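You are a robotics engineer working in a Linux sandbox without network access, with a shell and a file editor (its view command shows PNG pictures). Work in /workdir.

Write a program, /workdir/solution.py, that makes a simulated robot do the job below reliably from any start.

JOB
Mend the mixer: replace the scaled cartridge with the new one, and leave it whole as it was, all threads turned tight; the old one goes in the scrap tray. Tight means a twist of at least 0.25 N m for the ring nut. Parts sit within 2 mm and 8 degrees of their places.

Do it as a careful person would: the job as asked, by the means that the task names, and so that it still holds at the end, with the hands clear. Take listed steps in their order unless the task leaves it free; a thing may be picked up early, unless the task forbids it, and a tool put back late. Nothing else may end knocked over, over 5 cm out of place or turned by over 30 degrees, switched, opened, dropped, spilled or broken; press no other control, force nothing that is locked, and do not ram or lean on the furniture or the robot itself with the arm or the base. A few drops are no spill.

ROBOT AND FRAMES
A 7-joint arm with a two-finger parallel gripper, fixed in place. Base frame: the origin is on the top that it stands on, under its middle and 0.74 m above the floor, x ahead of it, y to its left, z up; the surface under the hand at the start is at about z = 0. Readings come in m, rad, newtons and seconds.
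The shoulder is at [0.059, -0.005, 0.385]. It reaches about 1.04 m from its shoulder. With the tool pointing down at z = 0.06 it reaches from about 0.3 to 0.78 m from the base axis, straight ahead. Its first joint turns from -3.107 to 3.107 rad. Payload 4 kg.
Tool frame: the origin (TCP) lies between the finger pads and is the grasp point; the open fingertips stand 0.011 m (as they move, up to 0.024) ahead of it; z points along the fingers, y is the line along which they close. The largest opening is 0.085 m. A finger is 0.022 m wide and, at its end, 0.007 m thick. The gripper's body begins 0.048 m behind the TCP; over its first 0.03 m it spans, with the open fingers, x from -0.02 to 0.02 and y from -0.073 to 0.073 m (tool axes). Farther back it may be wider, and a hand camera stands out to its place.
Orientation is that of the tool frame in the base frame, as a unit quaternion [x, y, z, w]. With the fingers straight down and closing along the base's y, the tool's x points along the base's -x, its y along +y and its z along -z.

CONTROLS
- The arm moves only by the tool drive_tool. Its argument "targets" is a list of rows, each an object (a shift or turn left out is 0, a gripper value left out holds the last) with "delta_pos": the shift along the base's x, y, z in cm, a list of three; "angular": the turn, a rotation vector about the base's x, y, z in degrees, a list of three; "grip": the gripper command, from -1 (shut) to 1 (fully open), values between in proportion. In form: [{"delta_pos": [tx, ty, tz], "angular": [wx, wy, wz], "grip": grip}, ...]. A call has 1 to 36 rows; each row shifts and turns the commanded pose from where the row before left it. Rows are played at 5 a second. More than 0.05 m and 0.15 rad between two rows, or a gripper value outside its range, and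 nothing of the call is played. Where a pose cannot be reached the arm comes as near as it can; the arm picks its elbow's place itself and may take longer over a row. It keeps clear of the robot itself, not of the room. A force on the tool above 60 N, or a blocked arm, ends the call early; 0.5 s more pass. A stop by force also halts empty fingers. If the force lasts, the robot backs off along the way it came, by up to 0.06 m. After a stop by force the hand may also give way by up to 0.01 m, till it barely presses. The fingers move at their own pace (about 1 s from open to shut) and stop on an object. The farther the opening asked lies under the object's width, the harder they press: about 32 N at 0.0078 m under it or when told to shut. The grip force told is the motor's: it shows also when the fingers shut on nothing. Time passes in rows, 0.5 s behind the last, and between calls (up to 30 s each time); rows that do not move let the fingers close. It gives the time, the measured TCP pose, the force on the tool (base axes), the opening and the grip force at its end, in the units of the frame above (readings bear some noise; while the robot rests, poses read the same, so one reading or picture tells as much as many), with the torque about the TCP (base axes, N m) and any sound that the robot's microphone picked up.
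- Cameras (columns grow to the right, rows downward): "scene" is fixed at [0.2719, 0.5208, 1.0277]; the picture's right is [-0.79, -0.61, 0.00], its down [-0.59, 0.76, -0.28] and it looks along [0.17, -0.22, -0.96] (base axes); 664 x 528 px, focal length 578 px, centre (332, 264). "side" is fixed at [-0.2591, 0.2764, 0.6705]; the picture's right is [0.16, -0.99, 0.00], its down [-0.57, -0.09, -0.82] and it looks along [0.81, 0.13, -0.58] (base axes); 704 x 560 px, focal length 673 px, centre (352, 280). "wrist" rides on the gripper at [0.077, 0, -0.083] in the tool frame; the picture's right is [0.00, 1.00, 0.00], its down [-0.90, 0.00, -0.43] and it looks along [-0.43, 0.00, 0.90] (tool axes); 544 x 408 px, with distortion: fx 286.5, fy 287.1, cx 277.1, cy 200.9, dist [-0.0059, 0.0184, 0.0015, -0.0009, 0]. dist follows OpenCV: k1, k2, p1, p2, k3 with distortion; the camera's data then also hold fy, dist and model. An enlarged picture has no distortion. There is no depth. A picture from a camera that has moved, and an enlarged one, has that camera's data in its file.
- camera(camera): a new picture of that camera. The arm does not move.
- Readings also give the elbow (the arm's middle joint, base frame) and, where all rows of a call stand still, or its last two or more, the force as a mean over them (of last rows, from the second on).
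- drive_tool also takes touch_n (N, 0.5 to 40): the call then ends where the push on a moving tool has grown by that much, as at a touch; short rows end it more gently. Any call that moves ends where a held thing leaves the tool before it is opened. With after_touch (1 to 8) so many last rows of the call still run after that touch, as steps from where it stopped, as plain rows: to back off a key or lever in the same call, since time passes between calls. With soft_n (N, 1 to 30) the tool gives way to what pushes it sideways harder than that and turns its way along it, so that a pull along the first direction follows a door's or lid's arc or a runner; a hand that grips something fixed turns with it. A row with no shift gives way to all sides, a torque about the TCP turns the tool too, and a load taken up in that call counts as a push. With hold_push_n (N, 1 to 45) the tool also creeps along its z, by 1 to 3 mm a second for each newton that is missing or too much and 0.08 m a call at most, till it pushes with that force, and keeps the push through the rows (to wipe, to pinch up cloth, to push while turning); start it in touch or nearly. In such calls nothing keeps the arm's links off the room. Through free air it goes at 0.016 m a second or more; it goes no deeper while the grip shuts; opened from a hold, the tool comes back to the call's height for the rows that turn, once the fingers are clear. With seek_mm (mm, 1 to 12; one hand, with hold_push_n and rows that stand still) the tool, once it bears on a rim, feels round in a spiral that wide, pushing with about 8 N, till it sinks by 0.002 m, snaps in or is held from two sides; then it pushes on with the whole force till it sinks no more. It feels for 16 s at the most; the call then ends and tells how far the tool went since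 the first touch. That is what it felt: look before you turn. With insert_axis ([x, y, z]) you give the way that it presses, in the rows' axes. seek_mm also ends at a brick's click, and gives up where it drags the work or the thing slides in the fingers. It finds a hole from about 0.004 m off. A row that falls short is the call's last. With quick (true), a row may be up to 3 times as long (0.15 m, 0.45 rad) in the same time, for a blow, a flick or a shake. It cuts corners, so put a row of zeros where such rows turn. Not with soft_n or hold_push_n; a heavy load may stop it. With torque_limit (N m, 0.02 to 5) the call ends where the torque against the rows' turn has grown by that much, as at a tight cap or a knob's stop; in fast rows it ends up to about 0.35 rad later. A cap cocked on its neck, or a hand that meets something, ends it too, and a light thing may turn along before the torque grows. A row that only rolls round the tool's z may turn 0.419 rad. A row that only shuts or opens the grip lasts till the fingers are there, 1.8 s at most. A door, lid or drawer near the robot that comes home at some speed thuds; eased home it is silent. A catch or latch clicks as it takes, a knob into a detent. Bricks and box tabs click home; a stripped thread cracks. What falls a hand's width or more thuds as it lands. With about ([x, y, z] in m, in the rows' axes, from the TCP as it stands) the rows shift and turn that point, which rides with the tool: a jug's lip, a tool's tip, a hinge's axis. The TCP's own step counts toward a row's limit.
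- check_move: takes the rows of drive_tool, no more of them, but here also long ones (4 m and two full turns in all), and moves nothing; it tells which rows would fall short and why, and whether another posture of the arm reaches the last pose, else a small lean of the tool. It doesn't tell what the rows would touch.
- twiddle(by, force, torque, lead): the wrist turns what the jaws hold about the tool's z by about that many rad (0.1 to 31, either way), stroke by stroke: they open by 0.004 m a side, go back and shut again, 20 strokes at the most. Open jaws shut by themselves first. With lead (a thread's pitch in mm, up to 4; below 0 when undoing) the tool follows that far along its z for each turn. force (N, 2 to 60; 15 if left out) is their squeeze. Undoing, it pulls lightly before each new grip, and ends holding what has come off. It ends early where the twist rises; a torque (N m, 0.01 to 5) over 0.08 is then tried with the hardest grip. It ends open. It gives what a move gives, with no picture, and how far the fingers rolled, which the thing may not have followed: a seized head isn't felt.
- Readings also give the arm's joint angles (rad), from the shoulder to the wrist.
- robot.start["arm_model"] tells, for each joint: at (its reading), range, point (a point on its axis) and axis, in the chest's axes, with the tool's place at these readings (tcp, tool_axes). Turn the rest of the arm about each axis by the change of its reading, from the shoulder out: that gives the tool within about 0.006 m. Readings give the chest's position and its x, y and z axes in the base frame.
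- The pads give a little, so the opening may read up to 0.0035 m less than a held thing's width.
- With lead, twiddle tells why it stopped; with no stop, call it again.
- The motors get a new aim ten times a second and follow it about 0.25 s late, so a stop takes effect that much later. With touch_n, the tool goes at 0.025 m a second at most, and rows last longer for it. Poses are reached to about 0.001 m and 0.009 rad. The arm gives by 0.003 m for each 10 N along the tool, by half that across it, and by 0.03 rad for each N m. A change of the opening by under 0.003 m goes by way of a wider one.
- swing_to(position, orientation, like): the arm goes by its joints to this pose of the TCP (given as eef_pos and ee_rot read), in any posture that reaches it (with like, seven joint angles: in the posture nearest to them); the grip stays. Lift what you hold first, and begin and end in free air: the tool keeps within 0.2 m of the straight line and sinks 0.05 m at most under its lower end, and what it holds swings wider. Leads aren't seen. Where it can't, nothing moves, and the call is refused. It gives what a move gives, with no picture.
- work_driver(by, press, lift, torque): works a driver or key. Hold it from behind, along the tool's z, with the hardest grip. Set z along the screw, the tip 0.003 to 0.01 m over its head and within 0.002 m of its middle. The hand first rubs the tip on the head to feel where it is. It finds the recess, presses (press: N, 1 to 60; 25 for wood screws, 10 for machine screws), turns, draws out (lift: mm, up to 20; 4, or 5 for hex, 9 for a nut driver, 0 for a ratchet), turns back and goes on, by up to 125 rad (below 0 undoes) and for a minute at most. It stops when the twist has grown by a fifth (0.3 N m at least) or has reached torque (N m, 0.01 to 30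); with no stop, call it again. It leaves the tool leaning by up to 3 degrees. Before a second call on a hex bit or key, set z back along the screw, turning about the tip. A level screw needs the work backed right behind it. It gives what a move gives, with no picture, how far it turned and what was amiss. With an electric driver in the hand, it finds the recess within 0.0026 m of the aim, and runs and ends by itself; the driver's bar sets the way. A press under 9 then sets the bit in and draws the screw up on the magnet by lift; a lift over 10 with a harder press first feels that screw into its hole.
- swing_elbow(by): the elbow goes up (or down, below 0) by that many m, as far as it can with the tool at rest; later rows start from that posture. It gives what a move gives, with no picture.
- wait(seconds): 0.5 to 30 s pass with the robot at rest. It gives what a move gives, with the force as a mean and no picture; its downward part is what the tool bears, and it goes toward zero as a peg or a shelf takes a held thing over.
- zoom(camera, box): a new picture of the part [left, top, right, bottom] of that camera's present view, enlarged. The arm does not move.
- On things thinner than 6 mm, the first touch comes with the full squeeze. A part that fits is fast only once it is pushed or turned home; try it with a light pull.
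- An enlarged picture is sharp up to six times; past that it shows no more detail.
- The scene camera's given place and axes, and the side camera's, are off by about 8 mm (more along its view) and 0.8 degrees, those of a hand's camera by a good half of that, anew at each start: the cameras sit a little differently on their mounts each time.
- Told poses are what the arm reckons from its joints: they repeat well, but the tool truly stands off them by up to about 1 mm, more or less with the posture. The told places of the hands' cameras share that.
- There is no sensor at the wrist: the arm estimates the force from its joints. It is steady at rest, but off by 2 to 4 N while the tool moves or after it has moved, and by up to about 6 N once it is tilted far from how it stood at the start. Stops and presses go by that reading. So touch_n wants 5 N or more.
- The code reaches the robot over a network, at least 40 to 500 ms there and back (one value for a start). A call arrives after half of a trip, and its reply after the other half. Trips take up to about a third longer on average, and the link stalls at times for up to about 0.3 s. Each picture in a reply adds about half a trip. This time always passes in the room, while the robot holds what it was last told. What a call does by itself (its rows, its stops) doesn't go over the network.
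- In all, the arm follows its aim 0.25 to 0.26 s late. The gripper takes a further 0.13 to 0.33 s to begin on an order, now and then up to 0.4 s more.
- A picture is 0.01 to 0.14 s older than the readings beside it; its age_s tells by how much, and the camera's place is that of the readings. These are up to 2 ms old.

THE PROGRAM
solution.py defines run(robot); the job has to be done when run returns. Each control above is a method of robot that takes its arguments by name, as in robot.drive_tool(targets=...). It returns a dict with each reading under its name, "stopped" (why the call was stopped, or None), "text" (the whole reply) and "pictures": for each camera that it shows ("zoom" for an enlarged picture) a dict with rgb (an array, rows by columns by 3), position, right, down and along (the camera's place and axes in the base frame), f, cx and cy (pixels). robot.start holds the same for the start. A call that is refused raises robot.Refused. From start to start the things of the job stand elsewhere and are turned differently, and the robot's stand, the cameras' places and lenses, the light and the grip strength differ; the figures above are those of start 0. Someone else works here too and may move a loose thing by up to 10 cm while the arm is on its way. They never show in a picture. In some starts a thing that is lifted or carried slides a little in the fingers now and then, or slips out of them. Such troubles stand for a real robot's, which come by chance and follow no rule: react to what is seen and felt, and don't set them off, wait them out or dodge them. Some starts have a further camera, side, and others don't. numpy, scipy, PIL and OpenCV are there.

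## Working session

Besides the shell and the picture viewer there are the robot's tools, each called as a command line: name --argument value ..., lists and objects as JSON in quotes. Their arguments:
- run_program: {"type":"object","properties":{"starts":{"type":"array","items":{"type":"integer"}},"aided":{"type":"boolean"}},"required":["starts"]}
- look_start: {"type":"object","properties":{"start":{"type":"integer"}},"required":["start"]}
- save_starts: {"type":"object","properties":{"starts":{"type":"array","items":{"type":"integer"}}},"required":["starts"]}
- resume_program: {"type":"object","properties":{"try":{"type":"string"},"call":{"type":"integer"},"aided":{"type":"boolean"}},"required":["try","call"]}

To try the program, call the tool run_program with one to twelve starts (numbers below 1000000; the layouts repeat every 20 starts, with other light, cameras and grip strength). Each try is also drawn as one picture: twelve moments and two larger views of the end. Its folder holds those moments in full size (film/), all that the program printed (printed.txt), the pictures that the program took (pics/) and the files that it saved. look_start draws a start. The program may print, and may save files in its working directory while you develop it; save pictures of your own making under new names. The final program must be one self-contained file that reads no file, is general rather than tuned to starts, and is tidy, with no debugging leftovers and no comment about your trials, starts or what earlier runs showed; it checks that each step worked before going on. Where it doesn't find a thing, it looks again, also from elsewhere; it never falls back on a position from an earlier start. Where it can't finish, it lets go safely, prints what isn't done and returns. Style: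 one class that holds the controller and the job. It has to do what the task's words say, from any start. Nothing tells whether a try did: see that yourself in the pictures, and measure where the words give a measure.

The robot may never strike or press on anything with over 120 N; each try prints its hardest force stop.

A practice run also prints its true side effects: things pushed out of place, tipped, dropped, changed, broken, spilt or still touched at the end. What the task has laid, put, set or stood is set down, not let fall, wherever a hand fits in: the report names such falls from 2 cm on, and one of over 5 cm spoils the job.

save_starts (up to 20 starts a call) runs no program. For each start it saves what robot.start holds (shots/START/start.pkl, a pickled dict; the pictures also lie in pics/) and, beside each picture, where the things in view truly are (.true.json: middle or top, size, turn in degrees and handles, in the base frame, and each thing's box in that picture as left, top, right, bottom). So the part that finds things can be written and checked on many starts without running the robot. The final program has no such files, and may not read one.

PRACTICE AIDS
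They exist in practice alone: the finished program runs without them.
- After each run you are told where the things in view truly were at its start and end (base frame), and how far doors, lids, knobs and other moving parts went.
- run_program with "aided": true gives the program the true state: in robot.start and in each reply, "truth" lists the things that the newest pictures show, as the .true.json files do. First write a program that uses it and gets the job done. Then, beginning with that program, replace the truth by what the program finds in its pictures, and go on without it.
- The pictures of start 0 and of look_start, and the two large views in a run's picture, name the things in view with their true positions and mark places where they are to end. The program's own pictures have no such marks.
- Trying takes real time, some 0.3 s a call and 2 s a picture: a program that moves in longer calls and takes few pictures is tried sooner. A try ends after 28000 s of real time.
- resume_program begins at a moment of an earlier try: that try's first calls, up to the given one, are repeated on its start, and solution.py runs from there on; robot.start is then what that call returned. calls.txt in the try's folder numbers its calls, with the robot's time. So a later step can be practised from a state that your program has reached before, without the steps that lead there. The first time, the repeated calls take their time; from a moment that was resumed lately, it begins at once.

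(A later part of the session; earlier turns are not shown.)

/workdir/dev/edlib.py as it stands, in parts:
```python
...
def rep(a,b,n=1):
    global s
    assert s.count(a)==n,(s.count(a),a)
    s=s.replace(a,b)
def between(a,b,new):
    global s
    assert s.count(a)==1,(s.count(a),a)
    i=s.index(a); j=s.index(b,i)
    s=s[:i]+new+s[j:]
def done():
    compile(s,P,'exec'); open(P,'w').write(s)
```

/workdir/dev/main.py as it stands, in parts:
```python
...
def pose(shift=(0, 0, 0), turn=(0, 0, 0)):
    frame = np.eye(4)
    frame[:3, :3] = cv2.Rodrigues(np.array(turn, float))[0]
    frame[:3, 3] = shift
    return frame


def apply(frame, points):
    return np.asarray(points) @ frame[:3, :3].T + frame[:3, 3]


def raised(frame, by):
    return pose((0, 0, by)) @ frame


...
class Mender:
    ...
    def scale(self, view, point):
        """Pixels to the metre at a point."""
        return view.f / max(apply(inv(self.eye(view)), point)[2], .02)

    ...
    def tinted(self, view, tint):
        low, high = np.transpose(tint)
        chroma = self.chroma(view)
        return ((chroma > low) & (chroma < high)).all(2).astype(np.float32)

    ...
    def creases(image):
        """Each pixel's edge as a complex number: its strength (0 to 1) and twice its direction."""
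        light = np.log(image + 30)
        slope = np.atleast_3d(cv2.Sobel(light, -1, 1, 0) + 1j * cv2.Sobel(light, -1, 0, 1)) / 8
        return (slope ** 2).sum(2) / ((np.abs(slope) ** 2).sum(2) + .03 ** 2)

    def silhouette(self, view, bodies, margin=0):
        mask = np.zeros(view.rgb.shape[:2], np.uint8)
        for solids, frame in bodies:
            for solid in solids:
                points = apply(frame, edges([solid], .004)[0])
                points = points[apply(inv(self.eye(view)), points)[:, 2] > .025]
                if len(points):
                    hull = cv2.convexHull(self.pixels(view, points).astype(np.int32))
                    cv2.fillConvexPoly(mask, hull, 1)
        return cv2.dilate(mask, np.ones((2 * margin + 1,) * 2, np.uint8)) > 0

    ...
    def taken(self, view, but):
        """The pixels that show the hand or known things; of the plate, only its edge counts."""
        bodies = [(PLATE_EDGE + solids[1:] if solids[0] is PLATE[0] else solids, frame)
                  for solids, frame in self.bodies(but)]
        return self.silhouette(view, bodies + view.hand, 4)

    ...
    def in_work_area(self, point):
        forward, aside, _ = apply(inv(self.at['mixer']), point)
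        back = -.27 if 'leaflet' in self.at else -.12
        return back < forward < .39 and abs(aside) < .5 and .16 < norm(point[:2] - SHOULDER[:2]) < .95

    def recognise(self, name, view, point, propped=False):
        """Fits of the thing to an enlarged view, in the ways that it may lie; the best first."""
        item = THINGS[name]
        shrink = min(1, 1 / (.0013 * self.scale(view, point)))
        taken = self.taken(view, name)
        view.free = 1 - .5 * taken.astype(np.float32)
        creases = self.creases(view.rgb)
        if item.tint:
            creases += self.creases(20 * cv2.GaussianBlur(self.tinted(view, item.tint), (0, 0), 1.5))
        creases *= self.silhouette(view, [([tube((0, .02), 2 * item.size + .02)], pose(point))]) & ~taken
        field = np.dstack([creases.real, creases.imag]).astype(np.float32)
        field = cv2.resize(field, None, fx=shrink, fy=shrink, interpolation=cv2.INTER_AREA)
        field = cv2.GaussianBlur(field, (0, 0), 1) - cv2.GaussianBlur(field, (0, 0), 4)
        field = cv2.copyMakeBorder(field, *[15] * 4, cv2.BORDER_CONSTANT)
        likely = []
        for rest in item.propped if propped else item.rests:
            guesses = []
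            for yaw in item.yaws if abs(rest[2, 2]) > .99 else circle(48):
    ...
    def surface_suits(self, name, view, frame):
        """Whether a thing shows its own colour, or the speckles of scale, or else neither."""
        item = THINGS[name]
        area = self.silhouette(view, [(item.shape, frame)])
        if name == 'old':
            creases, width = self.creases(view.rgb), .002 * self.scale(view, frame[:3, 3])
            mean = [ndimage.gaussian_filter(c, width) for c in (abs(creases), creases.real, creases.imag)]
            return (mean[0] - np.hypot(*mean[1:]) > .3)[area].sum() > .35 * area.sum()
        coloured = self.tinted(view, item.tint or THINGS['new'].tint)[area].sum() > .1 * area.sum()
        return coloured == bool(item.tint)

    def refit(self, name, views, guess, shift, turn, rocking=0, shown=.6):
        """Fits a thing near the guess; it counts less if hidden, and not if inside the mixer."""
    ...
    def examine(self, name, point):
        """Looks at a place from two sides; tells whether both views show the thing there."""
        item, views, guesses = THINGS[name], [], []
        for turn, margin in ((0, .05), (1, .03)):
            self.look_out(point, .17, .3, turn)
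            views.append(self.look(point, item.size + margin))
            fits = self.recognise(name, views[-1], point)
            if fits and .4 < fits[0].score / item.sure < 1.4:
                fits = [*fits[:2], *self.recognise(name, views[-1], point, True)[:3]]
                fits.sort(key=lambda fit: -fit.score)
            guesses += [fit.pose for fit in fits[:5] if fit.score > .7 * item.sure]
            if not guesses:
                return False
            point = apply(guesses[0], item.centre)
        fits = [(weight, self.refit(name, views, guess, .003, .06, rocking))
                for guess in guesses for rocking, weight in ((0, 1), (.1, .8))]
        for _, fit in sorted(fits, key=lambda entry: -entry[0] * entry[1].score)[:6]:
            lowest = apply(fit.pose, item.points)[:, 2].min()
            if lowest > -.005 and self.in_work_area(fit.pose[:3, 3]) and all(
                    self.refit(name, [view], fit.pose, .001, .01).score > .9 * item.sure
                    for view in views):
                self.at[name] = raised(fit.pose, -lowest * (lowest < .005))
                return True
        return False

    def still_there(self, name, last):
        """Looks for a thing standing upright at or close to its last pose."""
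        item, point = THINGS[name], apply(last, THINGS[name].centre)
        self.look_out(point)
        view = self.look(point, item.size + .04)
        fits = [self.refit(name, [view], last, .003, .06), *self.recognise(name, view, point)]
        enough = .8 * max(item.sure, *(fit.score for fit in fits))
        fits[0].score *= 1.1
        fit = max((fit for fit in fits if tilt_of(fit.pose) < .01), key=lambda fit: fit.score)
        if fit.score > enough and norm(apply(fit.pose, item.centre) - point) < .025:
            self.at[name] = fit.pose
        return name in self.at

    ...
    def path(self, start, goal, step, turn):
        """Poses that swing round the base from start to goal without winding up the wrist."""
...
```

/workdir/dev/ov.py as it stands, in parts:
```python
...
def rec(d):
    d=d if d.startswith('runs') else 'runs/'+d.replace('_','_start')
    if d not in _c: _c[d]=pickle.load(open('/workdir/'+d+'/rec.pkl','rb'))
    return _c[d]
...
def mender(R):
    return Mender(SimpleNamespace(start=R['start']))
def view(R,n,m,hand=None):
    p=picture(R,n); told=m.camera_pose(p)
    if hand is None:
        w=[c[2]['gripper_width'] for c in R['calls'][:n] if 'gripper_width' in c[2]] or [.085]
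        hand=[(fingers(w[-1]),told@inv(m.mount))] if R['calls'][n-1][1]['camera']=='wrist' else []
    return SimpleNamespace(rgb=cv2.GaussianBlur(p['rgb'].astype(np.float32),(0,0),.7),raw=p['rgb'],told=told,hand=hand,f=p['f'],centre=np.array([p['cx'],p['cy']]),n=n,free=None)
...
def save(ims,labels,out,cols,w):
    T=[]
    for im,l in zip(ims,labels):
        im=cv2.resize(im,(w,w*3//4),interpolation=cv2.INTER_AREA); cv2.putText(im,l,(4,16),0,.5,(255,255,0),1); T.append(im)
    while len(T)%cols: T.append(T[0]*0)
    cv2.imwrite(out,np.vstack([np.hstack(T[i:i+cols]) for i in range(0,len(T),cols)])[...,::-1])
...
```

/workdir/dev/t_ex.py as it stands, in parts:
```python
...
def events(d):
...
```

```bash
cd /workdir; sed -n 1000,1449p dev/main.py
```

```text
        tool, options = self.at[name] @ grip, dict(opening=opening, but=name)
        crowding = self.crowding(tool, .012, **options) + self.overhang(backed(tool), **options)
        crowding += 4 * sum(norm((tool - other) * (1, 1, 1, 40)) < .9 for other in self.missed)
        if crowding >= 10:
            return crowding + 30
        return crowding + self.way_out(tool, load=apply(inv(grip), THINGS[name].points), **options)[1]

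    @staticmethod
    def roomiest(options, effort, crowding):
        """The option with the least effort and crowding together; crowding is slow to work out."""
        best, least = None, np.inf
        for cost, i in sorted((effort(option), i) for i, option in enumerate(options)):
            if cost >= least:
                break
            cost += crowding(options[i])
            if cost < least:
                best, least = options[i], cost
        return best

    def bare(self, point):
        """Whether one of the first wide views shows plain table round the point."""
        disc = point + np.vstack([ring(.02), ring(.05)])
        beside = apply(self.at['mixer'], [(.08, y, 0) for y in (-.1, -.07, .07, .1)])
        for view in self.overviews:
            patch, table = (self.sample(view.rgb, self.pixels(view, p)[None], cv2.BORDER_CONSTANT)[0]
                            for p in (disc, beside))
            against = np.log((patch + 8) / (np.median(table, axis=0) + 8))
            if table.any() and np.abs(against).max() < .35 and np.ptp(against, axis=1).max() < .1:
                return True
        return False

    def free_place(self):
        """Where to put the held part down: on bare table, in easy reach, with room all round."""
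        mixer, rest, hold = self.at['mixer'], self.grip.rest, inv(self.hold)
        points = [apply(mixer, (x, y, 0)) for x in np.arange(0, .31, .025)
                  for y in np.arange(-.3, .31, .025)]
        others = [apply(frame, THINGS[name].points) for name, frame in self.at.items()
                  if name != self.held]
        others += self.shunned + [self.lost[name] for name in self.lost if name not in self.at]
        others = np.vstack(others)[:, :2]

        def cost(point):
            out = norm(point[:2] - SHOULDER[:2])
            room = norm(others - point[:2], axis=1).min()
            return (60 * max(0, .1 - room) + 30 * max(0, abs(out - .52) - .12)
                    + 2 * norm(point - mixer[:3, 3]) + 2 * (not self.bare(point)))

        def tools(place):
            """The hand's pose there and, for a part left on its side, that of the next grip."""
            later = pointing(place[:3, 3], np.arctan2(place[1, 2], place[0, 2]), -.55)
            return [place @ hold] + [later] * int(abs(place[2, 2]) < .5)

        options = [(rent, pose(point, (0, 0, yaw)) @ rest)
                   for rent, *point in sorted((cost(point), *point) for point in points)[:30]
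                   for yaw in np.arctan2(mixer[1, 0], mixer[0, 0]) + circle(12)]
        return self.roomiest(options, lambda o: o[0] + sum(map(self.effort, tools(o[1]))),
                             lambda o: sum(self.crowding(tool, .05) for tool in tools(o[1])))[1]

    def homes(self, name):
        """The poses in which a part may go onto the mixer, or the old cartridge into the tray."""
        if name == 'old':
            tray = self.at['tray'][:3, 3]
            way = azimuth(tray)
            towards = np.clip(norm(tray[:2] - SHOULDER[:2]) - .65, 0, .018)
            point = tray + (-towards * np.cos(way), -towards * np.sin(way), TRAY_FLOOR - tray[2])
            return [pose(point, (0, 0, yaw)) for yaw in circle(24)]
        home = raised(self.at['mixer'], NUT_LOOSE if name == 'nut' else THINGS[name].seat)
        return [turned(home, yaw) for yaw in (circle(12) if name == 'nut' else [0])]

    def effort(self, tool):
        """The strain of a pose and of the one over it from which it is reached."""
        return max(self.strain(tool), self.strain(raised(tool, max(0, .21 - tool[2, 3]))))

    def choose_grip(self, name, goals):
        """A grip from above that suits both where the part is and where it goes, or None."""
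        item, source = THINGS[name], self.at[name]
        yaws = circle({'lever': 2, 'old': 4, 'new': 4}.get(name, 24))

        def effort(grip):
            backwards = name == 'lever' and grip[0, 0] < 0
            there = min((self.effort(goal @ grip) for goal in goals), default=0)
            return self.effort(source @ grip) + there + 1.5 * backwards

        def crowding(grip):
            return 0 if name in self.mounted else self.hindrance(name, grip, item.width + .025)

        if name not in self.mounted and tilt_of(source) > .1:
            return None
        best = self.roomiest([pointing((0, 0, item.grip + .008 * abs(lean)), yaw, lean)
                              for yaw in yaws for lean in np.linspace(-.7, .7, 21)], effort, crowding)
        if effort(best) + crowding(best) < 10:
            return SimpleNamespace(pose=best, width=item.width, rest=np.eye(4))
        return None

    def side_grips(self, name):
        """All grips that the table and the part's own shape allow, each with its effort."""
        item, source = THINGS[name], self.at[name]
        spin = np.arctan2(source[2, 1], source[2, 0]) * (name != 'lever')
        for pinch, width in item.pinches:
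            corners = np.vstack([edges(fingers(width), 1)[0], edges(WRIST, .03)[0]])
            margins = np.where(corners[:, 2] < -.07, .012, .0012)
            off_centre = norm((pinch - item.pinches[0][0])[:3, 3])
            for lean, x, depth in product(circle(36), np.linspace(-.008, .008, 5), (.005, .011, .017)):
                grip = turned(pinch, spin) @ pose(turn=(0, lean, 0)) @ pose((x, 0, -depth))
                tool = source @ grip
                if abs(tool[2, 1]) > .25 or (apply(tool, corners)[:, 2] < margins).any():
                    continue
                if gap(fingers(width + .006) + WRIST, apply(inv(grip), item.points)).min() < .0015:
                    continue
                if (effort := self.effort(tool)) < 10:
                    effort += 60 * (abs(x) + depth + off_centre) + 4 * abs(tool[2, 1])
                    yield effort, grip, width, corners, margins

    def choose_turn(self, name):
        """A grip with which a part can be put down nearer to upright, or else in the open."""
        item, options = THINGS[name], []
        for effort, grip, width, corners, margins in self.side_grips(name):
            ways = []
            for lean in np.radians(np.arange(-70, 71, 10)):
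                rest = grounded(pointing((0, 0, 0), 0, lean) @ inv(grip), item.points)
                tilt = tilt_of(rest)
                stays = tilt < item.sway or abs(np.sin(2 * tilt)) < .01
                rolls = name == 'lever' and abs(rest[2, 0]) > .2
                if stays and not rolls and (apply(rest @ grip, corners)[:, 2] > margins).all():
                    ways.append(SimpleNamespace(pose=grip, width=width, rest=rest,
                                                effort=effort + 2 * lean ** 2 + 8 * tilt))
            options += sorted(ways, key=lambda way: way.effort)[:1]
        best = self.roomiest(options, lambda grip: grip.effort,
                             lambda grip: self.hindrance(name, grip.pose, grip.width + .018))
        if best is None or self.clearance(self.at[name] @ best.pose, None, best.width, name) < -.005:
            raise Setback(f'the {item.title} cannot be gripped where it lies')
        return best

    # ------------------------------------------------------------ picking and placing

    def check_hold(self):
        """Measures how the part lies in the fingers, where it may have slid."""
        name, item = self.held, THINGS[self.held]
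        view = self.look(apply(self.tool @ self.hold, (0, 0, item.centre[2])), .055)
        tool = view.hand[0][1]
        twist = .08 * (name == 'lever')
        best = self.fit([view], item.shape, tool @ self.hold,
                        (.0005, .0004, .0005, .004, .006, twist / 6), pivot=tool)
        best.score *= 1.15
        play = (.004, .0004, .005, .005, .08, twist)
        for down, pitch in (*product((0, .01), (0, .15, -.15)), (.02, 0)):
            guess = tool @ pose((0, 0, down), (0, pitch, 0)) @ self.hold
            best = max(best, self.fit([view], item.shape, guess, play, pivot=tool),
                       key=lambda fit: fit.score)
        if best.score > item.sure:
            self.hold = inv(tool) @ best.pose

    def confirm(self, name):
        """Makes sure that a part on the table is still where it was, and measures it closely."""
        item = THINGS[name]
        view = self.look(apply(self.at[name], (0, 0, item.centre[2])), .055)
        standing = tilt_of(self.at[name]) < .01 and self.at[name][2, 3] < .001
        fit = self.refit(name, [view], self.at[name], .002, .05, 0 if standing else .02, shown=.25)
        if fit.score < item.sure * (1 if standing else .8):
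            self.lose(name, apply(self.at[name], item.centre))
            raise Setback(f'the {item.title} is no longer where it was')
        self.at[name] = fit.pose
        return view

    def take_hold(self, name, grip):
        self.set_fingers(0)
        self.handled.add(name)
        if abs(self.width - grip.width) > .003:
            raise Setback(f'the fingers missed the {THINGS[name].title}')
        self.mounted.discard(name)
        self.held, self.grip, self.hold = name, grip, inv(self.tool) @ self.at[name]
        self.hold[1, 3] -= apply(self.hold, grip.pose[:3, 3])[1]

    def grasp(self, name, grip, room=.025):
        """Brings the fingers round a part, that much wider than it, and shuts them."""
        mounted, tool = name in self.mounted, self.at[name] @ grip.pose
        self.hop(raised(tool, max(.035, .19 - tool[2, 3])) if mounted else backed(tool),
                 grip.width + room)
        if not mounted:
            self.confirm(name)
        self.missed.append(tool)
        if not self.move(self.at[name] @ grip.pose, .005, touch_n=10):
            raise Setback(f'the fingers met something on their way to the {THINGS[name].title}')
        self.settle(self.at[name] @ grip.pose, .001)
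        if not mounted:
            self.confirm(name)
        self.take_hold(name, grip)
        self.missed.pop()

    def set_up(self, name, goals):
        """Finds a part and gives its grip; one that is tumbled or hemmed in is first stood free."""
        for _ in range(5):
            self.locate(name)
            grip = self.choose_grip(name, goals)
            if grip:
                return grip
            self.grasp(name, self.choose_turn(name), .018)
            self.move(self.way_out(self.aim)[0], .005)
            self.lower(self.free_place())
        raise Setback(f'the {THINGS[name].title} does not stay upright')

    def pick(self, name, goals):
        """Finds a part, on the mixer or off it, grips it and lifts it clear."""
        grip = self.set_up(name, goals)
        mounted = name in self.mounted
        if mounted and name == 'nut':
            self.unscrew()
        else:
            self.grasp(name, grip)
        clear = (.115 if name in ('old', 'new') else .163) - (self.tool @ self.hold)[2, 3]
        self.move(raised(self.aim, max(.03, clear)) if mounted else self.way_out(self.aim)[0], .005)

    def lower(self, place):
        """Sets the held part down on a place, by touch, and lets go of it there."""
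        name = self.held
        self.hop(raised(place, .045) @ inv(self.hold))
        self.check_hold()
        self.move(raised(place, .012) @ inv(self.hold), .005, touch_n=8)
        before = np.inf
        for _ in range(4):
            touched = not self.move(raised(place, -.012) @ inv(self.hold), .002, touch_n=6)
            high = (self.tool @ self.hold)[2, 3] - place[2, 3]
            if touched and (high < .002 or before - .001 < high < .016):
                break
            before = high
        else:
            self.shunned.append(place[:3, 3])
            raise Setback(f'the {THINGS[name].title} found no footing')
        self.release()
        self.at[name] = place
        self.move(self.aim @ pose((0, 0, -.05)), .01)

    def press_home(self, home):
        """Guides the held part down to its home on the mixer; tells whether it got there."""
        item = THINGS[self.held]

        def short():
            return (self.tool @ self.hold)[2, 3] - home[2, 3] > .003

        entry = raised(home, item.entry - home[2, 3]) @ inv(self.hold)
        if not self.move(entry, .005, touch_n=10):
            return False
        self.settle(entry)
        for _ in range(2):
            self.move(raised(home, -.004) @ inv(self.hold), .003, touch_n=12)
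            if not short():
                return True
        self.drive([{'delta_pos': [0, 0, 0]}] * 3, hold_push_n=12, seek_mm=3, insert_axis=[0, 0, -1])
        self.aim = self.tool
        return not short()

    def snap_in(self):
        """Eases the dome up and presses it down again till it is heard to snap."""
        for _ in range(3):
            if 'snap' in self.sound:
                break
            self.move(raised(self.aim, .008), .004)
            self.move(raised(self.aim, -.014), .003, touch_n=15)
        return 'snap' in self.sound

    def seat(self):
        """Puts the held part on the mixer and lets go only once it is home."""
        name = self.held
        for _ in range(3):
            def home():
                return min(self.homes(name), key=lambda goal: self.strain(goal @ inv(self.hold)))

            over = (.135 if name == 'new' else .185) - home()[2, 3]
            self.hop(raised(home(), over) @ inv(self.hold))
            self.check_hold()
            if inv(self.hold)[2, 3] < self.grip.pose[2, 3] - .0045:
                raise Setback(f'the {THINGS[name].title} has slid too deep between the fingers')
            self.sight_mixer()
            goal = home()
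            self.move(raised(goal, over) @ inv(self.hold))
            self.sound = ''
            if self.press_home(goal) and (name != 'dome' or self.snap_in()):
                self.release()
                self.mounted.add(name)
                return
            self.move(raised(self.aim, goal[2, 3] + over - (self.aim @ self.hold)[2, 3]), .005)
        raise Setback(f'the {THINGS[name].title} does not go home')

    # ------------------------------------------------------------ the ring nut

    def nut_grip(self, foot, side):
        """The tool's pose at the one or the other end of a half turn of the nut."""
        axis = self.at['mixer'][:3, 3]
        return pointing((*axis[:2], foot + THINGS['nut'].grip), azimuth(axis) + side * np.pi / 2)

    def reach_for_nut(self, foot, side):
        grip = self.nut_grip(foot, side)
        if self.aim[2, 3] > .16:
            self.hop(raised(grip, .07), .065)
            if not self.move(grip, .005, touch_n=10):
                raise Setback('the fingers met something on their way to the ring nut')
        else:
            self.set_fingers(.06)
            self.move(grip, turn=.4)
        self.settle(grip, .0007)
        self.at['nut'] = raised(self.at['mixer'], foot)
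        self.take_hold('nut', SimpleNamespace(pose=inv(self.at['nut']) @ grip,
                                              width=THINGS['nut'].width, rest=np.eye(4)))

    def unscrew(self):
        """Turns the nut by half turns till a light pull lifts it off its thread."""
        foot = min(self.at['nut'][2, 3], NUT_LOOSE)
        for _ in range(12):
            self.reach_for_nut(foot, -1)
            foot = min(foot + NUT_PITCH / 2, NUT_LOOSE + .001)
            self.move(self.nut_grip(foot, 1), turn=.2)
            if foot > NUT_LOOSE - .001:
                before = self.tool[2, 3]
                self.move(self.nut_grip(foot + .004, 1), .002)
                if self.tool[2, 3] - before > .0025:
                    return
                self.move(self.nut_grip(foot, 1))
            self.held = None
        raise Setback('the ring nut does not come off')

    def twist_holds(self):
        """Turns the nut on in small steps; tells whether it resists as a tight one does.

        The pads ride over the nut's flutes, so single readings say little.
        """
        twists = []
        while len(twists) < 12:
            self.move(turned(self.aim, -.05), turn=.025)
            twists.append(self.reply['ft_torque'][2])
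            if len(twists) >= 3 and np.mean(twists[-3:]) > .4:
                return True
            if len(twists) >= 4 and np.mean(twists) < .1:
                return False
        return np.mean(twists) > .2

    def tighten(self):
        foot = NUT_LOOSE
        for stroke in range(12):
            self.reach_for_nut(foot, 1)
            foot = max(foot - NUT_PITCH / 2, THINGS['nut'].seat)
            tight = stroke > 6 and self.twist_holds()
            end = self.nut_grip(foot, -1)
            while not tight and wrap(heading(self.aim) - heading(end) - 1.5) > -1.45:
                free = self.move(end, turn=.2 if stroke < 6 else .08, torque_limit=.4)
                tight = not free and self.twist_holds()
            if tight:
                self.release()
                self.mounted.add('nut')
                return
            self.held = None
        raise Setback('the ring nut does not come tight')

    # ------------------------------------------------------------ the job

    def find_loose(self):
        for name in ('tray', 'new'):
            found = self.spot(name, 'scene')
            if found is not None:
                self.at[name] = found
            if name == 'tray' or found is None:
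                self.search(name)

    def take_off(self, name):
        self.pick(name, [])
        self.lower(self.free_place())

    def scrapped(self):
        x, y, z = apply(inv(self.at['tray']) @ self.at['old'], THINGS['old'].centre)
        return abs(x) < .045 and abs(y) < .055 and z < .055

    def scrap(self):
        if 'tray' not in self.at:
            self.search('tray')
        if 'old' in self.handled:
            self.locate('old')
            if self.scrapped():
                return
        self.pick('old', self.homes('old'))

        def place():
            return min(self.homes('old'), key=lambda goal: self.strain(goal @ inv(self.hold)))

        for _ in range(4):
            before = self.at['tray'][:2, 3]
            self.hop(raised(place(), .07) @ inv(self.hold))
            found = self.spot('tray', 'wrist')
            if found is not None:
                self.at['tray'] = found
            else:
                self.search('tray')
            if norm(self.at['tray'][:2, 3] - before) < .01:
                break
        self.lower(place())
        self.confirm('old')

    def put_on(self, name):
        item = THINGS[name]
        self.pick(name, self.homes(name))
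        self.seat()
        if name == 'nut':
            self.tighten()
        sits = self.inspect(name)
        if sits is None or abs(sits[2, 3] - item.seat) > .003 or sits[2, 2] < np.cos(.08):
            raise Setback(f'the {item.title} does not sit right')

    def let_go(self):
        """Frees the hand: a held part is set down, and the open fingers go up."""
        if self.held:
            foot = (self.tool @ self.hold)[2, 3]
            if norm(self.tool[:2, 3] - self.at['mixer'][:2, 3]) < .04 and foot < .165:
                self.move(raised(self.aim, .165 - foot), .005)
            self.lower(self.free_place())
        self.set_fingers(max(self.width, .07))
        self.move(raised(self.aim, max(0, .2 - self.aim[2, 3])), .02)
        self.move(aloft(self.aim, .26))

    def persist(self, step, *arguments):
        """Does a step, beginning it again from a fresh look after each setback."""
        for left in range(5, -1, -1):
            try:
                if left < 5:
                    self.let_go()
                return step(*arguments)
            except (Setback, self.robot.Refused) as setback:
                if not left:
                    raise
                print(f'Trying again: {setback}.')

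    def run(self):
        steps = [('finding the mixer', self.survey), ('finding the loose things', self.find_loose)]
        steps += [(f'taking off the {THINGS[name].title}', self.take_off, name)
                  for name in ('lever', 'dome', 'nut')]
        steps += [('scrapping the scaled cartridge', self.scrap)]
        steps += [(f'fitting the {THINGS[name].title}', self.put_on, name)
                  for name in ('new', 'nut', 'dome', 'lever')]
        try:
            while steps:
                self.persist(*steps[0][1:])
                steps.pop(0)
            print('The mixer is mended.')
        except (Setback, self.robot.Refused) as trouble:
            print(f"Stopped, as {trouble}. Not done: {', '.join(step[0] for step in steps)}.")
        try:
            self.persist(self.let_go)
        except (Setback, self.robot.Refused) as trouble:
            print(f'The hand is not clear, as {trouble}.')


def run(robot):
    Mender(robot).run()
```

```bash
cd /workdir; cat dev/t_ex.py; echo ------; cat /tmp/c.py; echo ------; cat dev/tail.py; echo -----; cat dev/build.sh; cat dev/edlib.py; ls runs | tail -30
```

```text
"""t_ex.py run:view ... | all run...  replay examine on recorded pairs of views"""
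import sys,time,re,collections; sys.path.insert(0,'/workdir/dev')
from ov import *
import ov
from multiprocessing import Pool
np.set_printoptions(precision=3,suppress=True,linewidth=200)
TN={'lever':'tap lever','dome':'dome cover','nut':'ring nut','old':'scaled cartridge','new':'new cartridge'}
def events(d):
    out=[];vs=[]
    for l in open('/workdir/runs/'+d.replace('_','_start')+'/log.txt'):
        if re.match(r'\d+ LOOK examine',l): vs.append(int(l.split()[0]))
        if l.startswith(('SETBACK','STEP')): vs=[]
        if l.startswith('EXAMINE'):
            k=re.match(r'EXAMINE (\w+) \[(.*?)\] (\w+) true (\[.*\]|None) (\w+)',l)
            if len(vs)==2 and k[1]!='tray' and k[4]!='None': out.append((d,vs,k[1],np.array(k[2].split(),float),k[3],np.array(eval(k[4])),int(k[5])))
            vs=[]
    return out
def one(e,pic=False):
    d,vs,name,point,was,true,tilt=e; R=rec(d); m=mender(R)
    f=[f for f in R['fits'] if f['views']==[vs[0]]][0]; m.trim=inv(view(R,vs[0],m).told)@f['eyes'][0]
    for s,fr in f['covers']:
        for k,i in THINGS.items():
            if len(i.bulk)==len(s) and (k=='leaflet' or str(vars(i.bulk[0]))[:60]==str(vars(s[0]))[:60]) and k!=name and k not in m.at: m.at[k]=fr; break
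    if name=='old' and 'old' in m.at: m.at['new']=m.at.pop('old')
    V=[view(R,n,m) for n in vs]; it=iter(V); m.look=lambda *a,**k: next(it); m.look_out=lambda *a,**k: None
    sc=[]; rf=m.refit
    def refit(*a,**k):
        r=rf(*a,**k)
        if a[3]==.001: sc.append(round(float(r.score),2))
        return r
    m.refit=refit
    t=time.process_time(); ok=m.examine(name,point); txt=''; there=norm(true[:2]-point[:2])<.07; good=False
    if ok:
        err=norm(apply(m.at[name],THINGS[name].centre)-true)*1000; tl=np.degrees(tilt_of(m.at[name])); good=err<5 and abs(tl-tilt)<8
        txt=f'err={err:.1f} tilt={tl:.0f}'
    kind='ok' if good else 'WRONG' if ok else 'MISS' if there else 'none'
    line=f'{d}:{vs[0]} {name} {kind} was={was} true tilt {tilt} {txt} {sc} cpu={time.process_time()-t:.0f}'
    if pic: return line,[draw(m,v,m.eye(v),THINGS[name].shape,m.at.get(name,pose((9,9,0)))) for v in V]
    return kind,line
def run(d):
    out=[];seen=[]
    for e in events(d):
        if any(e[2]==s[2] and norm(e[3]-s[3])<.01 and norm(e[5]-s[5])<.005 for s in seen): continue
        seen.append(e); out.append(one(e))
    ov._c.clear(); return out
if __name__=='__main__':
    if sys.argv[1]=='all':
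        with Pool(2) as p: O=sum(p.map(run,sys.argv[2:],1),[])
        print(collections.Counter(k for k,_ in O)); [print(l) for k,l in O if k in('WRONG','MISS')]
        open('/tmp/t_ex.txt','w').write('\n'.join(l for _,l in O))
    else:
        ims=[];L=[]
        for a in sys.argv[1:]:
            d,n=a.split(':'); l,im=one([e for e in events(d) if e[1][0]==int(n)][0],True); print(l); ims+=im; L+=[a,'']
        save(ims,L,'/workdir/pics/o.png',4,440)
------
import sys; sys.path.insert(0,'/workdir/dev')
import t_ex
from t_ex import *
e=[e for e in events(sys.argv[1]) if e[1][0]==int(sys.argv[2])][0]
orig=Mender.refit; rows=[]
def refit(s,name,views,guess,shift,turn,rocking=0):
    r=orig(s,name,views,guess,shift,turn,rocking); rows.append(([v.n for v in views],rocking,round(float(r.score),3),((apply(r.pose,THINGS[name].centre)-e[5])*1000).round(1),round(np.degrees(tilt_of(r.pose))),r.pose[:3,2].round(2))); return r
Mender.refit=refit
import cProfile,pstats
pr=cProfile.Profile(); pr.enable(); print(one(e)); pr.disable()
for key in (e[1][:1],e[1][1:],e[1]):
    for r in sorted([r for r in rows if r[0]==key],key=lambda r:-r[2])[:7]: print(*r)
------


# ======================================================== development logging
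import pickle, sys, time, traceback
np.set_printoptions(precision=4, suppress=True, linewidth=220)
_LOG = open('log.txt', 'w')
_TN = {'lever': 'tap lever', 'dome': 'dome cover', 'nut': 'ring nut', 'old': 'scaled cartridge', 'new': 'new cartridge', 'tray': 'mixer scrap'}
def _log(*a): print(*a, file=_LOG, flush=True)
def _who(skip=2, n=3):
    f = sys._getframe(skip); out = []
    while f and len(out) < n:
        k = f.f_code.co_name
        if k not in ('drive', 'move', '<genexpr>', '<listcomp>', '<lambda>', 'call', 'look', 'fit', 'persist', 'run', 'refit'): out.append(k)
        f = f.f_back
    return '<'.join(out)
class _Tap:
    def __init__(s, robot): s.r = robot; s.start = robot.start; s.Refused = robot.Refused; s.calls = []; s.truth = {}
    def __getattr__(s, k):
        def call(**a):
            try: r = getattr(s.r, k)(**a)
            except s.Refused as e: _log('REFUSED', k, _who(), str(e)[:200], np.round(a.get('position', 0), 3), np.round(a.get('like', 0), 2)); raise
            q = dict(r)
            if r.get('pictures'): q['pictures'] = {n: {**p, 'rgb': cv2.imencode('.png', p['rgb'])[1]} for n, p in r['pictures'].items()}
            s.calls.append((k, a, q)); n = len(s.calls)
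            for t in r.get('truth') or []: s.truth[t['name']] = t
            if 'eef_pos' in r:
                known = ('t:', 'eef_pos', 'ee_rot', 'contact_force', 'ft_torque', 'gripper_width', 'finger_force', 'joint angles', 'elbow', 'chest', 'joints allow', 'mean force', 'stopped in')
                extra = [l for l in r['text'].split('\n') if not l.startswith(known)]
                T = Rotation.from_quat(r['ee_rot']).as_matrix(); st = r['stopped'] or ''
                _log(f"{n} {_who()} t={r['t']:.1f} p={np.array(r['eef_pos'])} psi={np.degrees(heading(T)):.1f} lean={np.degrees(np.arcsin(T[2,0])):.1f} F={r['contact_force']} Tz={r['ft_torque'][2]} w={r['gripper_width']} q={np.round(r['joint angles'],2)} {st[:110]} {extra or ''}")
            return r
        return call
class _Dev(Mender):
    def look(s, *a, **k):
        v = super().look(*a, **k); v.n = len(s.robot.calls); _log(v.n, 'LOOK', _who(), k or a[2:] or '', 'f', round(v.f)); return v
    def fit(s, views, solids, guess, play, covers=(), pivot=None, camera_play=(0,) * 6, step=.002):
        t = time.process_time(); f = super().fit(views, solids, guess, play, covers, pivot, camera_play, step)
        name = [n for n, i in THINGS.items() if any(x is solids[-1] for x in i.shape)]
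        d = inv(guess) @ f.pose; txt = ''
        if name == ['old', 'new']: name = [sys._getframe(1).f_locals.get('name', 'new')]
        tr = s.robot.truth.get(_TN.get(name[0])) if name else None
        if tr and 'centre' in tr:
            c = apply(f.pose, THINGS[name[0]].centre)
            txt = f"err={((c - tr['centre']) * 1000).round(1)} yaw={np.degrees(wrap(np.arctan2(f.pose[1,0], f.pose[0,0]) - np.radians(tr['yaw'] - 90))):.0f} tilt={np.degrees(tilt_of(f.pose)):.1f}/{tr['tilt']}"
        _log(f"   FIT {views[0].n} {_who()} {name} score={f.score:.3f} at={f.pose[:3,3]} d={(d[:3,3]*1000).round(1)} {np.degrees(turn_of(d)).round(1)} {txt} cpu={time.process_time()-t:.2f}",
             *(['trim', (s.trim @ f.trim)[:3, 3] * 1000, np.degrees(turn_of(s.trim @ f.trim))] if any(camera_play) else []))
        s.fits.append(dict(views=[v.n for v in views], who=_who(), name=name, score=f.score, pose=f.pose, eyes=[s.eye(v) @ f.trim for v in views], hand=[v.hand for v in views], solids=solids, covers=list(covers), step=step))
        return f
    def persist(s, step, *a):
        def logged(*a):
            _log('STEP', step.__name__, *a[:1])
            try: return step(*a)
            except Setback as e: _log('SETBACK', e); raise
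        return super().persist(logged, *a)
    def choose_turn(s, name):
        g = super().choose_turn(name); T = s.at[name] @ g.pose
        _log(f"TURN {name} {np.degrees(tilt_of(s.at[name])):.0f}->{np.degrees(tilt_of(g.rest)):.0f} w={g.width} lean={np.degrees(np.arctan2(T[2,0],-T[2,2])):.0f} effort={g.effort:.1f} clear={s.clearance(T, opening=g.width+.018, but=name):.4f}")
        return g
    def examine(s, name, point):
        ok = super().examine(name, point); tr = s.robot.truth.get(_TN[name], {})
        _log('EXAMINE', name, point, ok, 'true', tr.get('centre'), tr.get('tilt')); return ok
_MAKE = _Dev
def run(robot):
    tap = _Tap(robot); m = _MAKE(tap); m.fits = []
    try: m.run()
    except Exception:
        traceback.print_exc(file=_LOG); print('CRASH', traceback.format_exc()[-400:])
    _LOG.flush()
    pickle.dump(dict(start=robot.start, calls=tap.calls, fits=m.fits), open('rec.pkl', 'wb'))
-----
#!/bin/bash
cd /workdir
case "$1" in
final) cp dev/main.py solution.py;;
drop) cat dev/main.py dev/tail.py dev/drop.py > solution.py; echo "PLAN = $2; SEED = ${3:-0}" >> solution.py;;
*) cat dev/main.py dev/tail.py > solution.py;;
esac
P='/workdir/dev/main.py'
s=open(P).read()
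def rep(a,b,n=1):
    global s
    assert s.count(a)==n,(s.count(a),a)
    s=s.replace(a,b)
def between(a,b,new):
    global s
    assert s.count(a)==1,(s.count(a),a)
    i=s.index(a); j=s.index(b,i)
    s=s[:i]+new+s[j:]
def done():
    compile(s,P,'exec'); open(P,'w').write(s)
024_start52
024_start53
024_start54
024_start55
025_start10
025_start14
025_start5
025_start7
025_start8
025_start9
026_start1
027_start1
028_start56
028_start57
028_start58
028_start59
028_start60
028_start61
028_start62
028_start63
028_start64
028_start65
028_start66
028_start67
029_start10
029_start14
029_start5
029_start7
029_start8
029_start9
```

```bash
cd /workdir; export OMP_NUM_THREADS=1; (timeout 500 python dev/t_ex.py 029_14:513 025_8:437 025_5:842 029_7:719) 2>&1 | tail -8
```

```text
029_14:513 old WRONG was=False true tilt 90 err=200.8 tilt=140 [0.22, 0.05, 0.14, 0.12] cpu=12
025_8:437 old WRONG was=True true tilt 92 err=24.5 tilt=47 [0.14, 0.1, 0.19, 0.09, 0.12, 0.13] cpu=13
025_5:842 old WRONG was=False true tilt 92 err=0.9 tilt=100 [0.16, 0.12] cpu=13
029_7:719 old MISS was=False true tilt 88  [] cpu=1
```

View /workdir/pics/o.png

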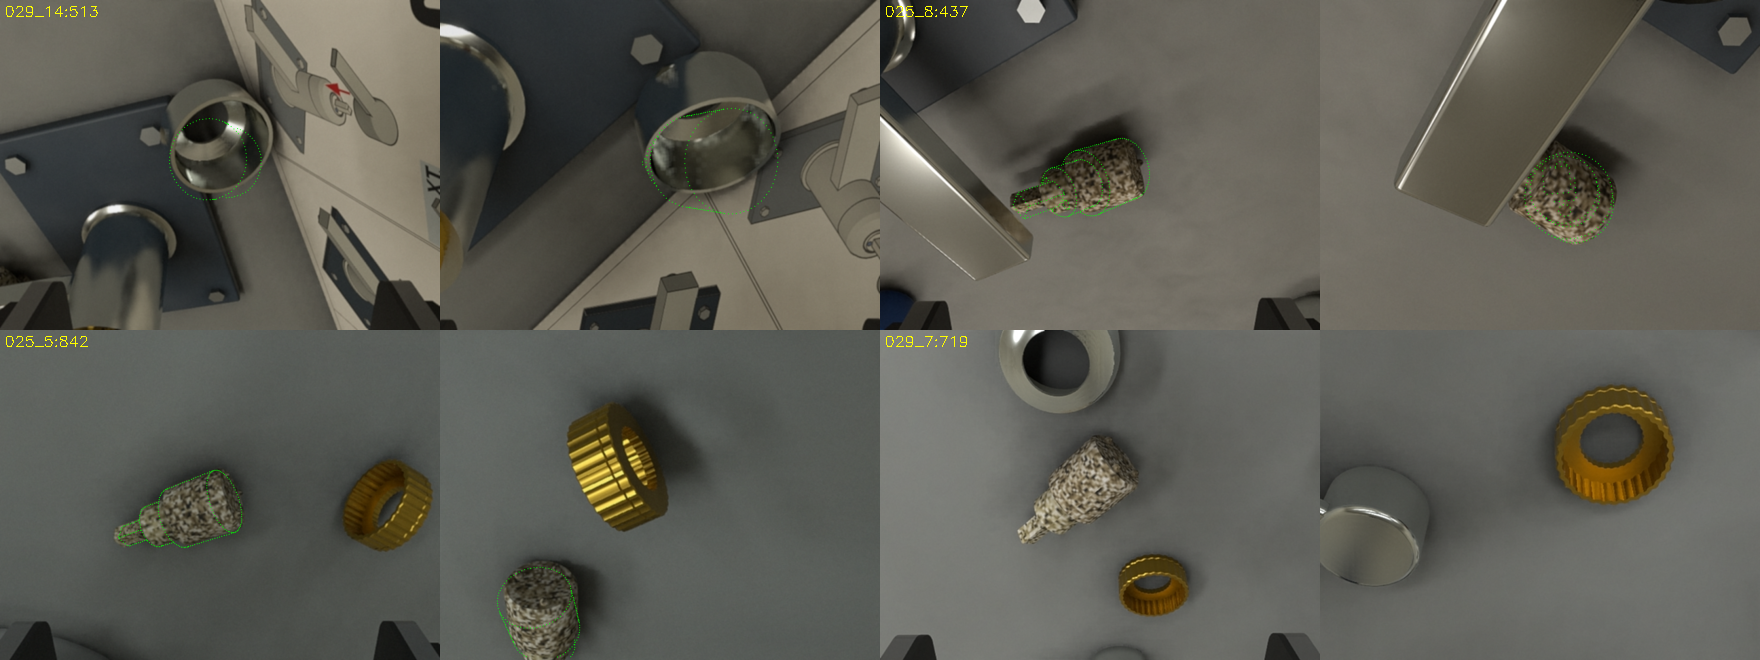

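```bash
cd /workdir; export OMP_NUM_THREADS=1; cat dev/ov.py | head -60; cat > /tmp/sp.py <<'E'
import sys; sys.path.insert(0,'/workdir/dev')
from t_ex import *
ims=[];L=[]
for a in sys.argv[1:]:
    d,n=a.split(':'); e=[e for e in events(d) if e[1][0]==int(n)][0]; R=rec(d); m=mender(R)
    for k in e[1]:
        v=view(R,k,m); cr=m.creases(v.rgb); w=.002*m.scale(v,e[3])
        mean=[ndimage.gaussian_filter(c,w) for c in (abs(cr),cr.real,cr.imag)]
        s=mean[0]-np.hypot(*mean[1:])
        im=v.rgb.copy(); im[...,0]=np.where(s>.3,255,im[...,0]); im[...,2]=np.where((s>.2)&(s<=.3),255,im[...,2]); ims.append(im.astype(np.uint8)); L.append(f'{a} {s.max():.2f} w={w:.1f}')
save(ims,L,'/workdir/pics/o.png',4,440)
E
python /tmp/sp.py 029_14:513 025_8:437 025_5:842 029_7:719; grep -c . /tmp/t_ex.txt; grep ' old ' /tmp/t_ex.txt
```

```text
"""ov.py OUT COLS W run:view[:k] ...  draw the best fit (or k-th) on that view"""
import sys,pickle,numpy as np,cv2
sys.path.insert(0,'/workdir/dev')
from main import *
from types import SimpleNamespace
_c={}
def rec(d):
    d=d if d.startswith('runs') else 'runs/'+d.replace('_','_start')
    if d not in _c: _c[d]=pickle.load(open('/workdir/'+d+'/rec.pkl','rb'))
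    return _c[d]
def picture(R,n):
    p=dict(list(R['calls'][n-1][2]['pictures'].values())[0]); p['rgb']=cv2.imdecode(p['rgb'],1); return p
def mender(R):
    return Mender(SimpleNamespace(start=R['start']))
def view(R,n,m,hand=None):
    p=picture(R,n); told=m.camera_pose(p)
    if hand is None:
        w=[c[2]['gripper_width'] for c in R['calls'][:n] if 'gripper_width' in c[2]] or [.085]
        hand=[(fingers(w[-1]),told@inv(m.mount))] if R['calls'][n-1][1]['camera']=='wrist' else []
    return SimpleNamespace(rgb=cv2.GaussianBlur(p['rgb'].astype(np.float32),(0,0),.7),raw=p['rgb'],told=told,hand=hand,f=p['f'],centre=np.array([p['cx'],p['cy']]),n=n,free=None)
def trim_of(R):
    m=mender(R); f=[f for f in R['fits'] if f['who'].startswith(('calibrate','triangulate'))][-1]
    return inv(view(R,f['views'][0],m).told)@f['eyes'][0]
def draw(m,v,eye,solids,frame,covers=(),k=2,col=(0,255,0),im=None):
    if im is None: im=cv2.resize(v.raw,None,fx=k,fy=k,interpolation=cv2.INTER_CUBIC)
    px=m.outline(v,eye,solids,frame,covers,.0015)[1]
    for p in px: cv2.circle(im,tuple(((p+.5)*k-.5).round().astype(int)),1,col,-1)
    return im
def save(ims,labels,out,cols,w):
    T=[]
    for im,l in zip(ims,labels):
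        im=cv2.resize(im,(w,w*3//4),interpolation=cv2.INTER_AREA); cv2.putText(im,l,(4,16),0,.5,(255,255,0),1); T.append(im)
    while len(T)%cols: T.append(T[0]*0)
    cv2.imwrite(out,np.vstack([np.hstack(T[i:i+cols]) for i in range(0,len(T),cols)])[...,::-1])
if __name__=='__main__':
    ims=[];L=[]
    for a in sys.argv[4:]:
        d,n,*k=a.split(':'); n=int(n); R=rec(d); m=mender(R); v=view(R,n,m)
        F=[f for f in R['fits'] if n in f['views']]
        if F and k!=['-']:
            f=F[int(k[0])] if k else max(F,key=lambda f:f['score'])
            ims.append(draw(m,v,f['eyes'][f['views'].index(n)],f['solids'],f['pose'],f['covers'])); L.append(f"{a} {f['name']} {f['score']:.2f}")
        else: ims.append(v.raw); L.append(a)
    save(ims,L,sys.argv[1],int(sys.argv[2]),int(sys.argv[3]))
141
029_5:498 old ok was=True true tilt 0 err=1.3 tilt=0 [0.14, 0.2] cpu=11
029_5:519 old ok was=True true tilt 90 err=1.0 tilt=90 [0.2, 0.16] cpu=8
029_5:537 old ok was=True true tilt 92 err=1.1 tilt=90 [0.14, 0.16] cpu=14
029_7:711 old none was=False true tilt 88  [0.2, 0.06, 0.18, 0.05, 0.05, 0.06, 0.18, 0.05] cpu=14
029_7:719 old MISS was=False true tilt 88  [0.13, 0.0, 0.18, 0.07, 0.21, 0.05, 0.13, 0.0, 0.05] cpu=14
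029_7:723 old WRONG was=True true tilt 88 err=72.2 tilt=146 [0.11, 0.05, 0.11, 0.21] cpu=14
029_8:470 old ok was=True true tilt 92 err=0.8 tilt=90 [0.14, 0.18] cpu=10
029_9:498 old ok was=True true tilt 91 err=0.6 tilt=90 [0.17, 0.13] cpu=12
029_10:377 old ok was=True true tilt 92 err=1.3 tilt=90 [0.14, 0.17] cpu=9
029_10:395 old ok was=True true tilt 90 err=1.2 tilt=90 [0.14, 0.16] cpu=13
029_14:486 old MISS was=False true tilt 90  [0.14, 0.04, 0.12, 0.06, 0.12, 0.08, 0.12, 0.04] cpu=12
029_14:496 old none was=True true tilt 90  [] cpu=1
029_14:513 old WRONG was=False true tilt 90 err=200.8 tilt=140 [0.22, 0.05, 0.14, 0.12] cpu=12
029_14:603 old none was=False true tilt 90  [0.08, 0.15, 0.04, 0.13, 0.05, 0.06, 0.12, 0.08, 0.11, 0.08] cpu=13
029_14:613 old ok was=True true tilt 90 err=0.7 tilt=90 [0.13, 0.17] cpu=12
025_5:842 old MISS was=False true tilt 92  [0.18, 0.08, 0.18, 0.08, 0.09, 0.06, 0.18, 0.07] cpu=13
025_5:846 old none was=False true tilt 92  [0.18, 0.06, 0.07, 0.15, 0.09, 0.07, 0.08, 0.17, 0.06] cpu=14
025_5:858 old none was=False true tilt 92  [0.09, 0.04, 0.08, 0.17, 0.06, 0.1, 0.05] cpu=13
025_5:862 old none was=False true tilt 92  [0.0, 0.0, 0.09, 0.07] cpu=13
025_5:874 old none was=True true tilt 92  [0.2, 0.09, 0.07, 0.2, 0.09, 0.07, 0.06] cpu=9
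025_5:897 old ok was=True true tilt 92 err=2.2 tilt=90 [0.16, 0.14] cpu=9
025_5:926 old none was=False true tilt 92  [0.08, 0.17, 0.08, 0.15, 0.08, 0.14, 0.08, 0.09, 0.09] cpu=14
025_5:934 old ok was=True true tilt 92 err=1.9 tilt=90 [0.16, 0.12] cpu=13
025_10:637 old none was=False true tilt 0  [0.11, 0.1, 0.0, 0.1, 0.04, 0.11, 0.11] cpu=11
025_10:672 old none was=False true tilt 0  [] cpu=1
025_10:680 old none was=False true tilt 4  [0.11, 0.04, 0.03, 0.11, 0.06, 0.07, 0.04] cpu=11
```

View /workdir/pics/o.png

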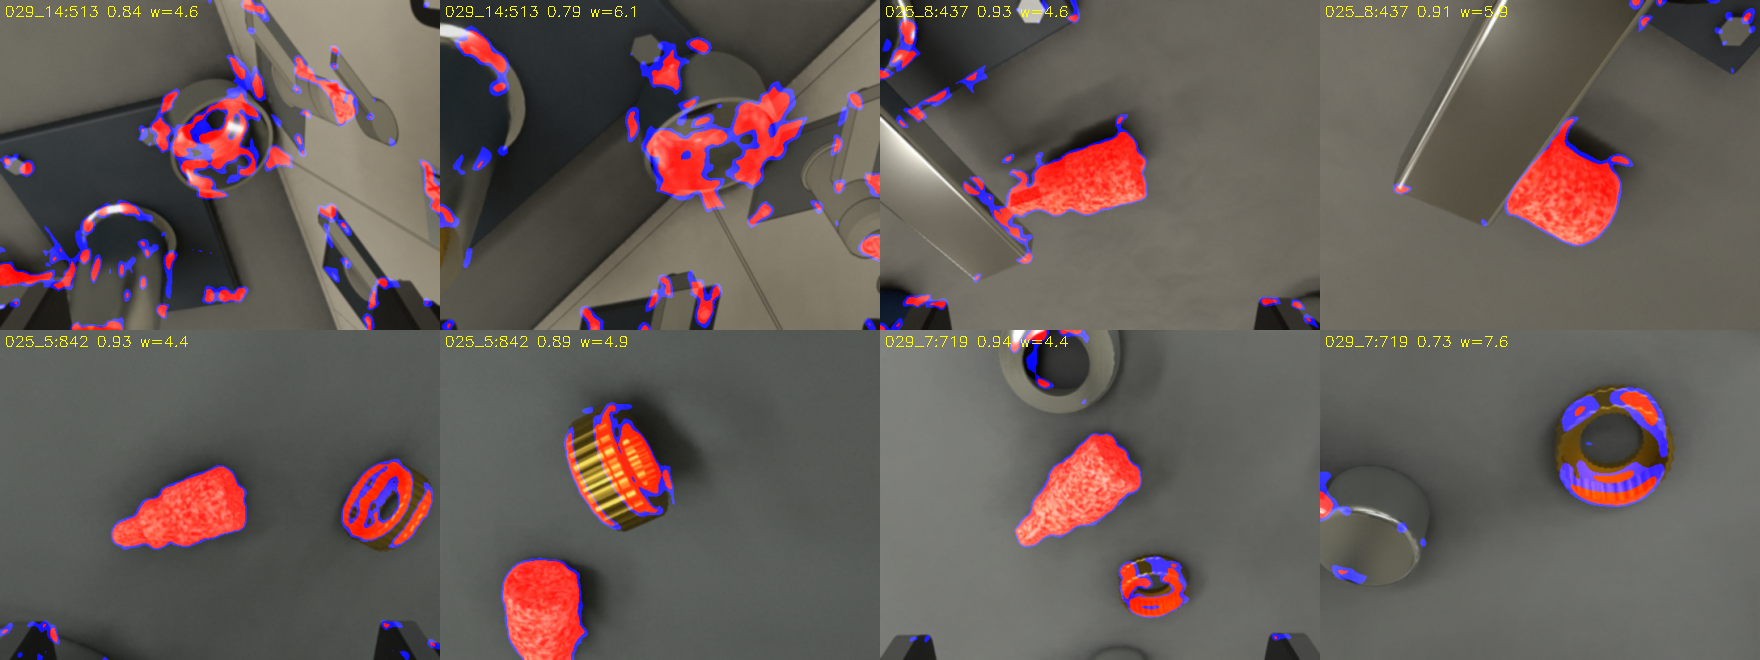

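```bash
cd /workdir; export OMP_NUM_THREADS=1; cp dev/main.py dev/main_v5.py; cat > /tmp/e.py <<'E'
import sys; sys.path.insert(0,'/workdir/dev')
from edlib import *
rep('''    def silhouette(self, view, bodies, margin=0):''','''    def speckled(self, view, point):
        """The pixels round which edges run every way, as on a scaled thing near the point."""
        creases, width = self.creases(view.rgb), .002 * self.scale(view, point)
        strength, *way = (ndimage.gaussian_filter(part, width)
                          for part in (abs(creases), creases.real, creases.imag))
        return (strength - np.hypot(*way) > .35).astype(np.float32)

    def silhouette(self, view, bodies, margin=0):''')
rep('''        if item.tint:
            creases += self.creases(20 * cv2.GaussianBlur(self.tinted(view, item.tint), (0, 0), 1.5))
''','''        if item.tint or name == 'old':
            marks = self.tinted(view, item.tint) if item.tint else self.speckled(view, point)
            creases += self.creases(20 * cv2.GaussianBlur(marks, (0, 0), 1.5))
''')
between('''        if name == 'old':
            creases, width =''','''        coloured = self.tinted''','''        if name == 'old':
            area &= ~self.taken(view, name)
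            return self.speckled(view, frame[:3, 3])[area].sum() > .75 * area.sum()
''')
between('''        fits = [(weight, self.refit(name, views''','''    def still_there''','''
        def merit(fit):
            resting = any(np.allclose(fit.pose[2, :3], rest[2, :3]) for rest in item.rests)
            return fit.score * (1 if resting else .75)

        fits = [self.refit(name, views, guess, .003, .06, rocking)
                for guess in guesses for rocking in (0, .1)]
        for fit in sorted(fits, key=merit, reverse=True)[:6]:
            lowest = apply(fit.pose, item.points)[:, 2].min()
            if lowest > -.005 and self.in_work_area(fit.pose[:3, 3]) and all(
                    self.refit(name, [view], fit.pose, .001, .01).score > .9 * item.sure
                    and self.surface_suits(name, view, fit.pose) for view in views):
                self.at[name] = raised(fit.pose, -lowest * (lowest < .005))
                return True
        return False

''')
done()
E
python /tmp/e.py; (timeout 280 python dev/t_ex.py 029_14:513 025_8:437 025_5:842 029_7:719 029_7:723 029_14:486 029_14:496 025_5:874) 2>&1 | tail -8
```

```text
029_14:513 old none was=False true tilt 90  [] cpu=1
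025_8:437 old ok was=True true tilt 92 err=1.2 tilt=90 [0.18, 0.14] cpu=8
025_5:842 old ok was=False true tilt 92 err=1.6 tilt=90 [0.14, 0.17] cpu=15
029_7:719 old MISS was=False true tilt 88  [0.13, 0.0, 0.12, 0.0, 0.12, 0.0, 0.11, 0.0, 0.11] cpu=7
029_7:723 old none was=True true tilt 88  [] cpu=1
029_14:486 old MISS was=False true tilt 90  [0.14, 0.08, 0.13, 0.07, 0.1, 0.15, 0.09, 0.15, 0.04] cpu=8
029_14:496 old none was=True true tilt 90  [] cpu=1
025_5:874 old none was=True true tilt 92  [] cpu=1
```

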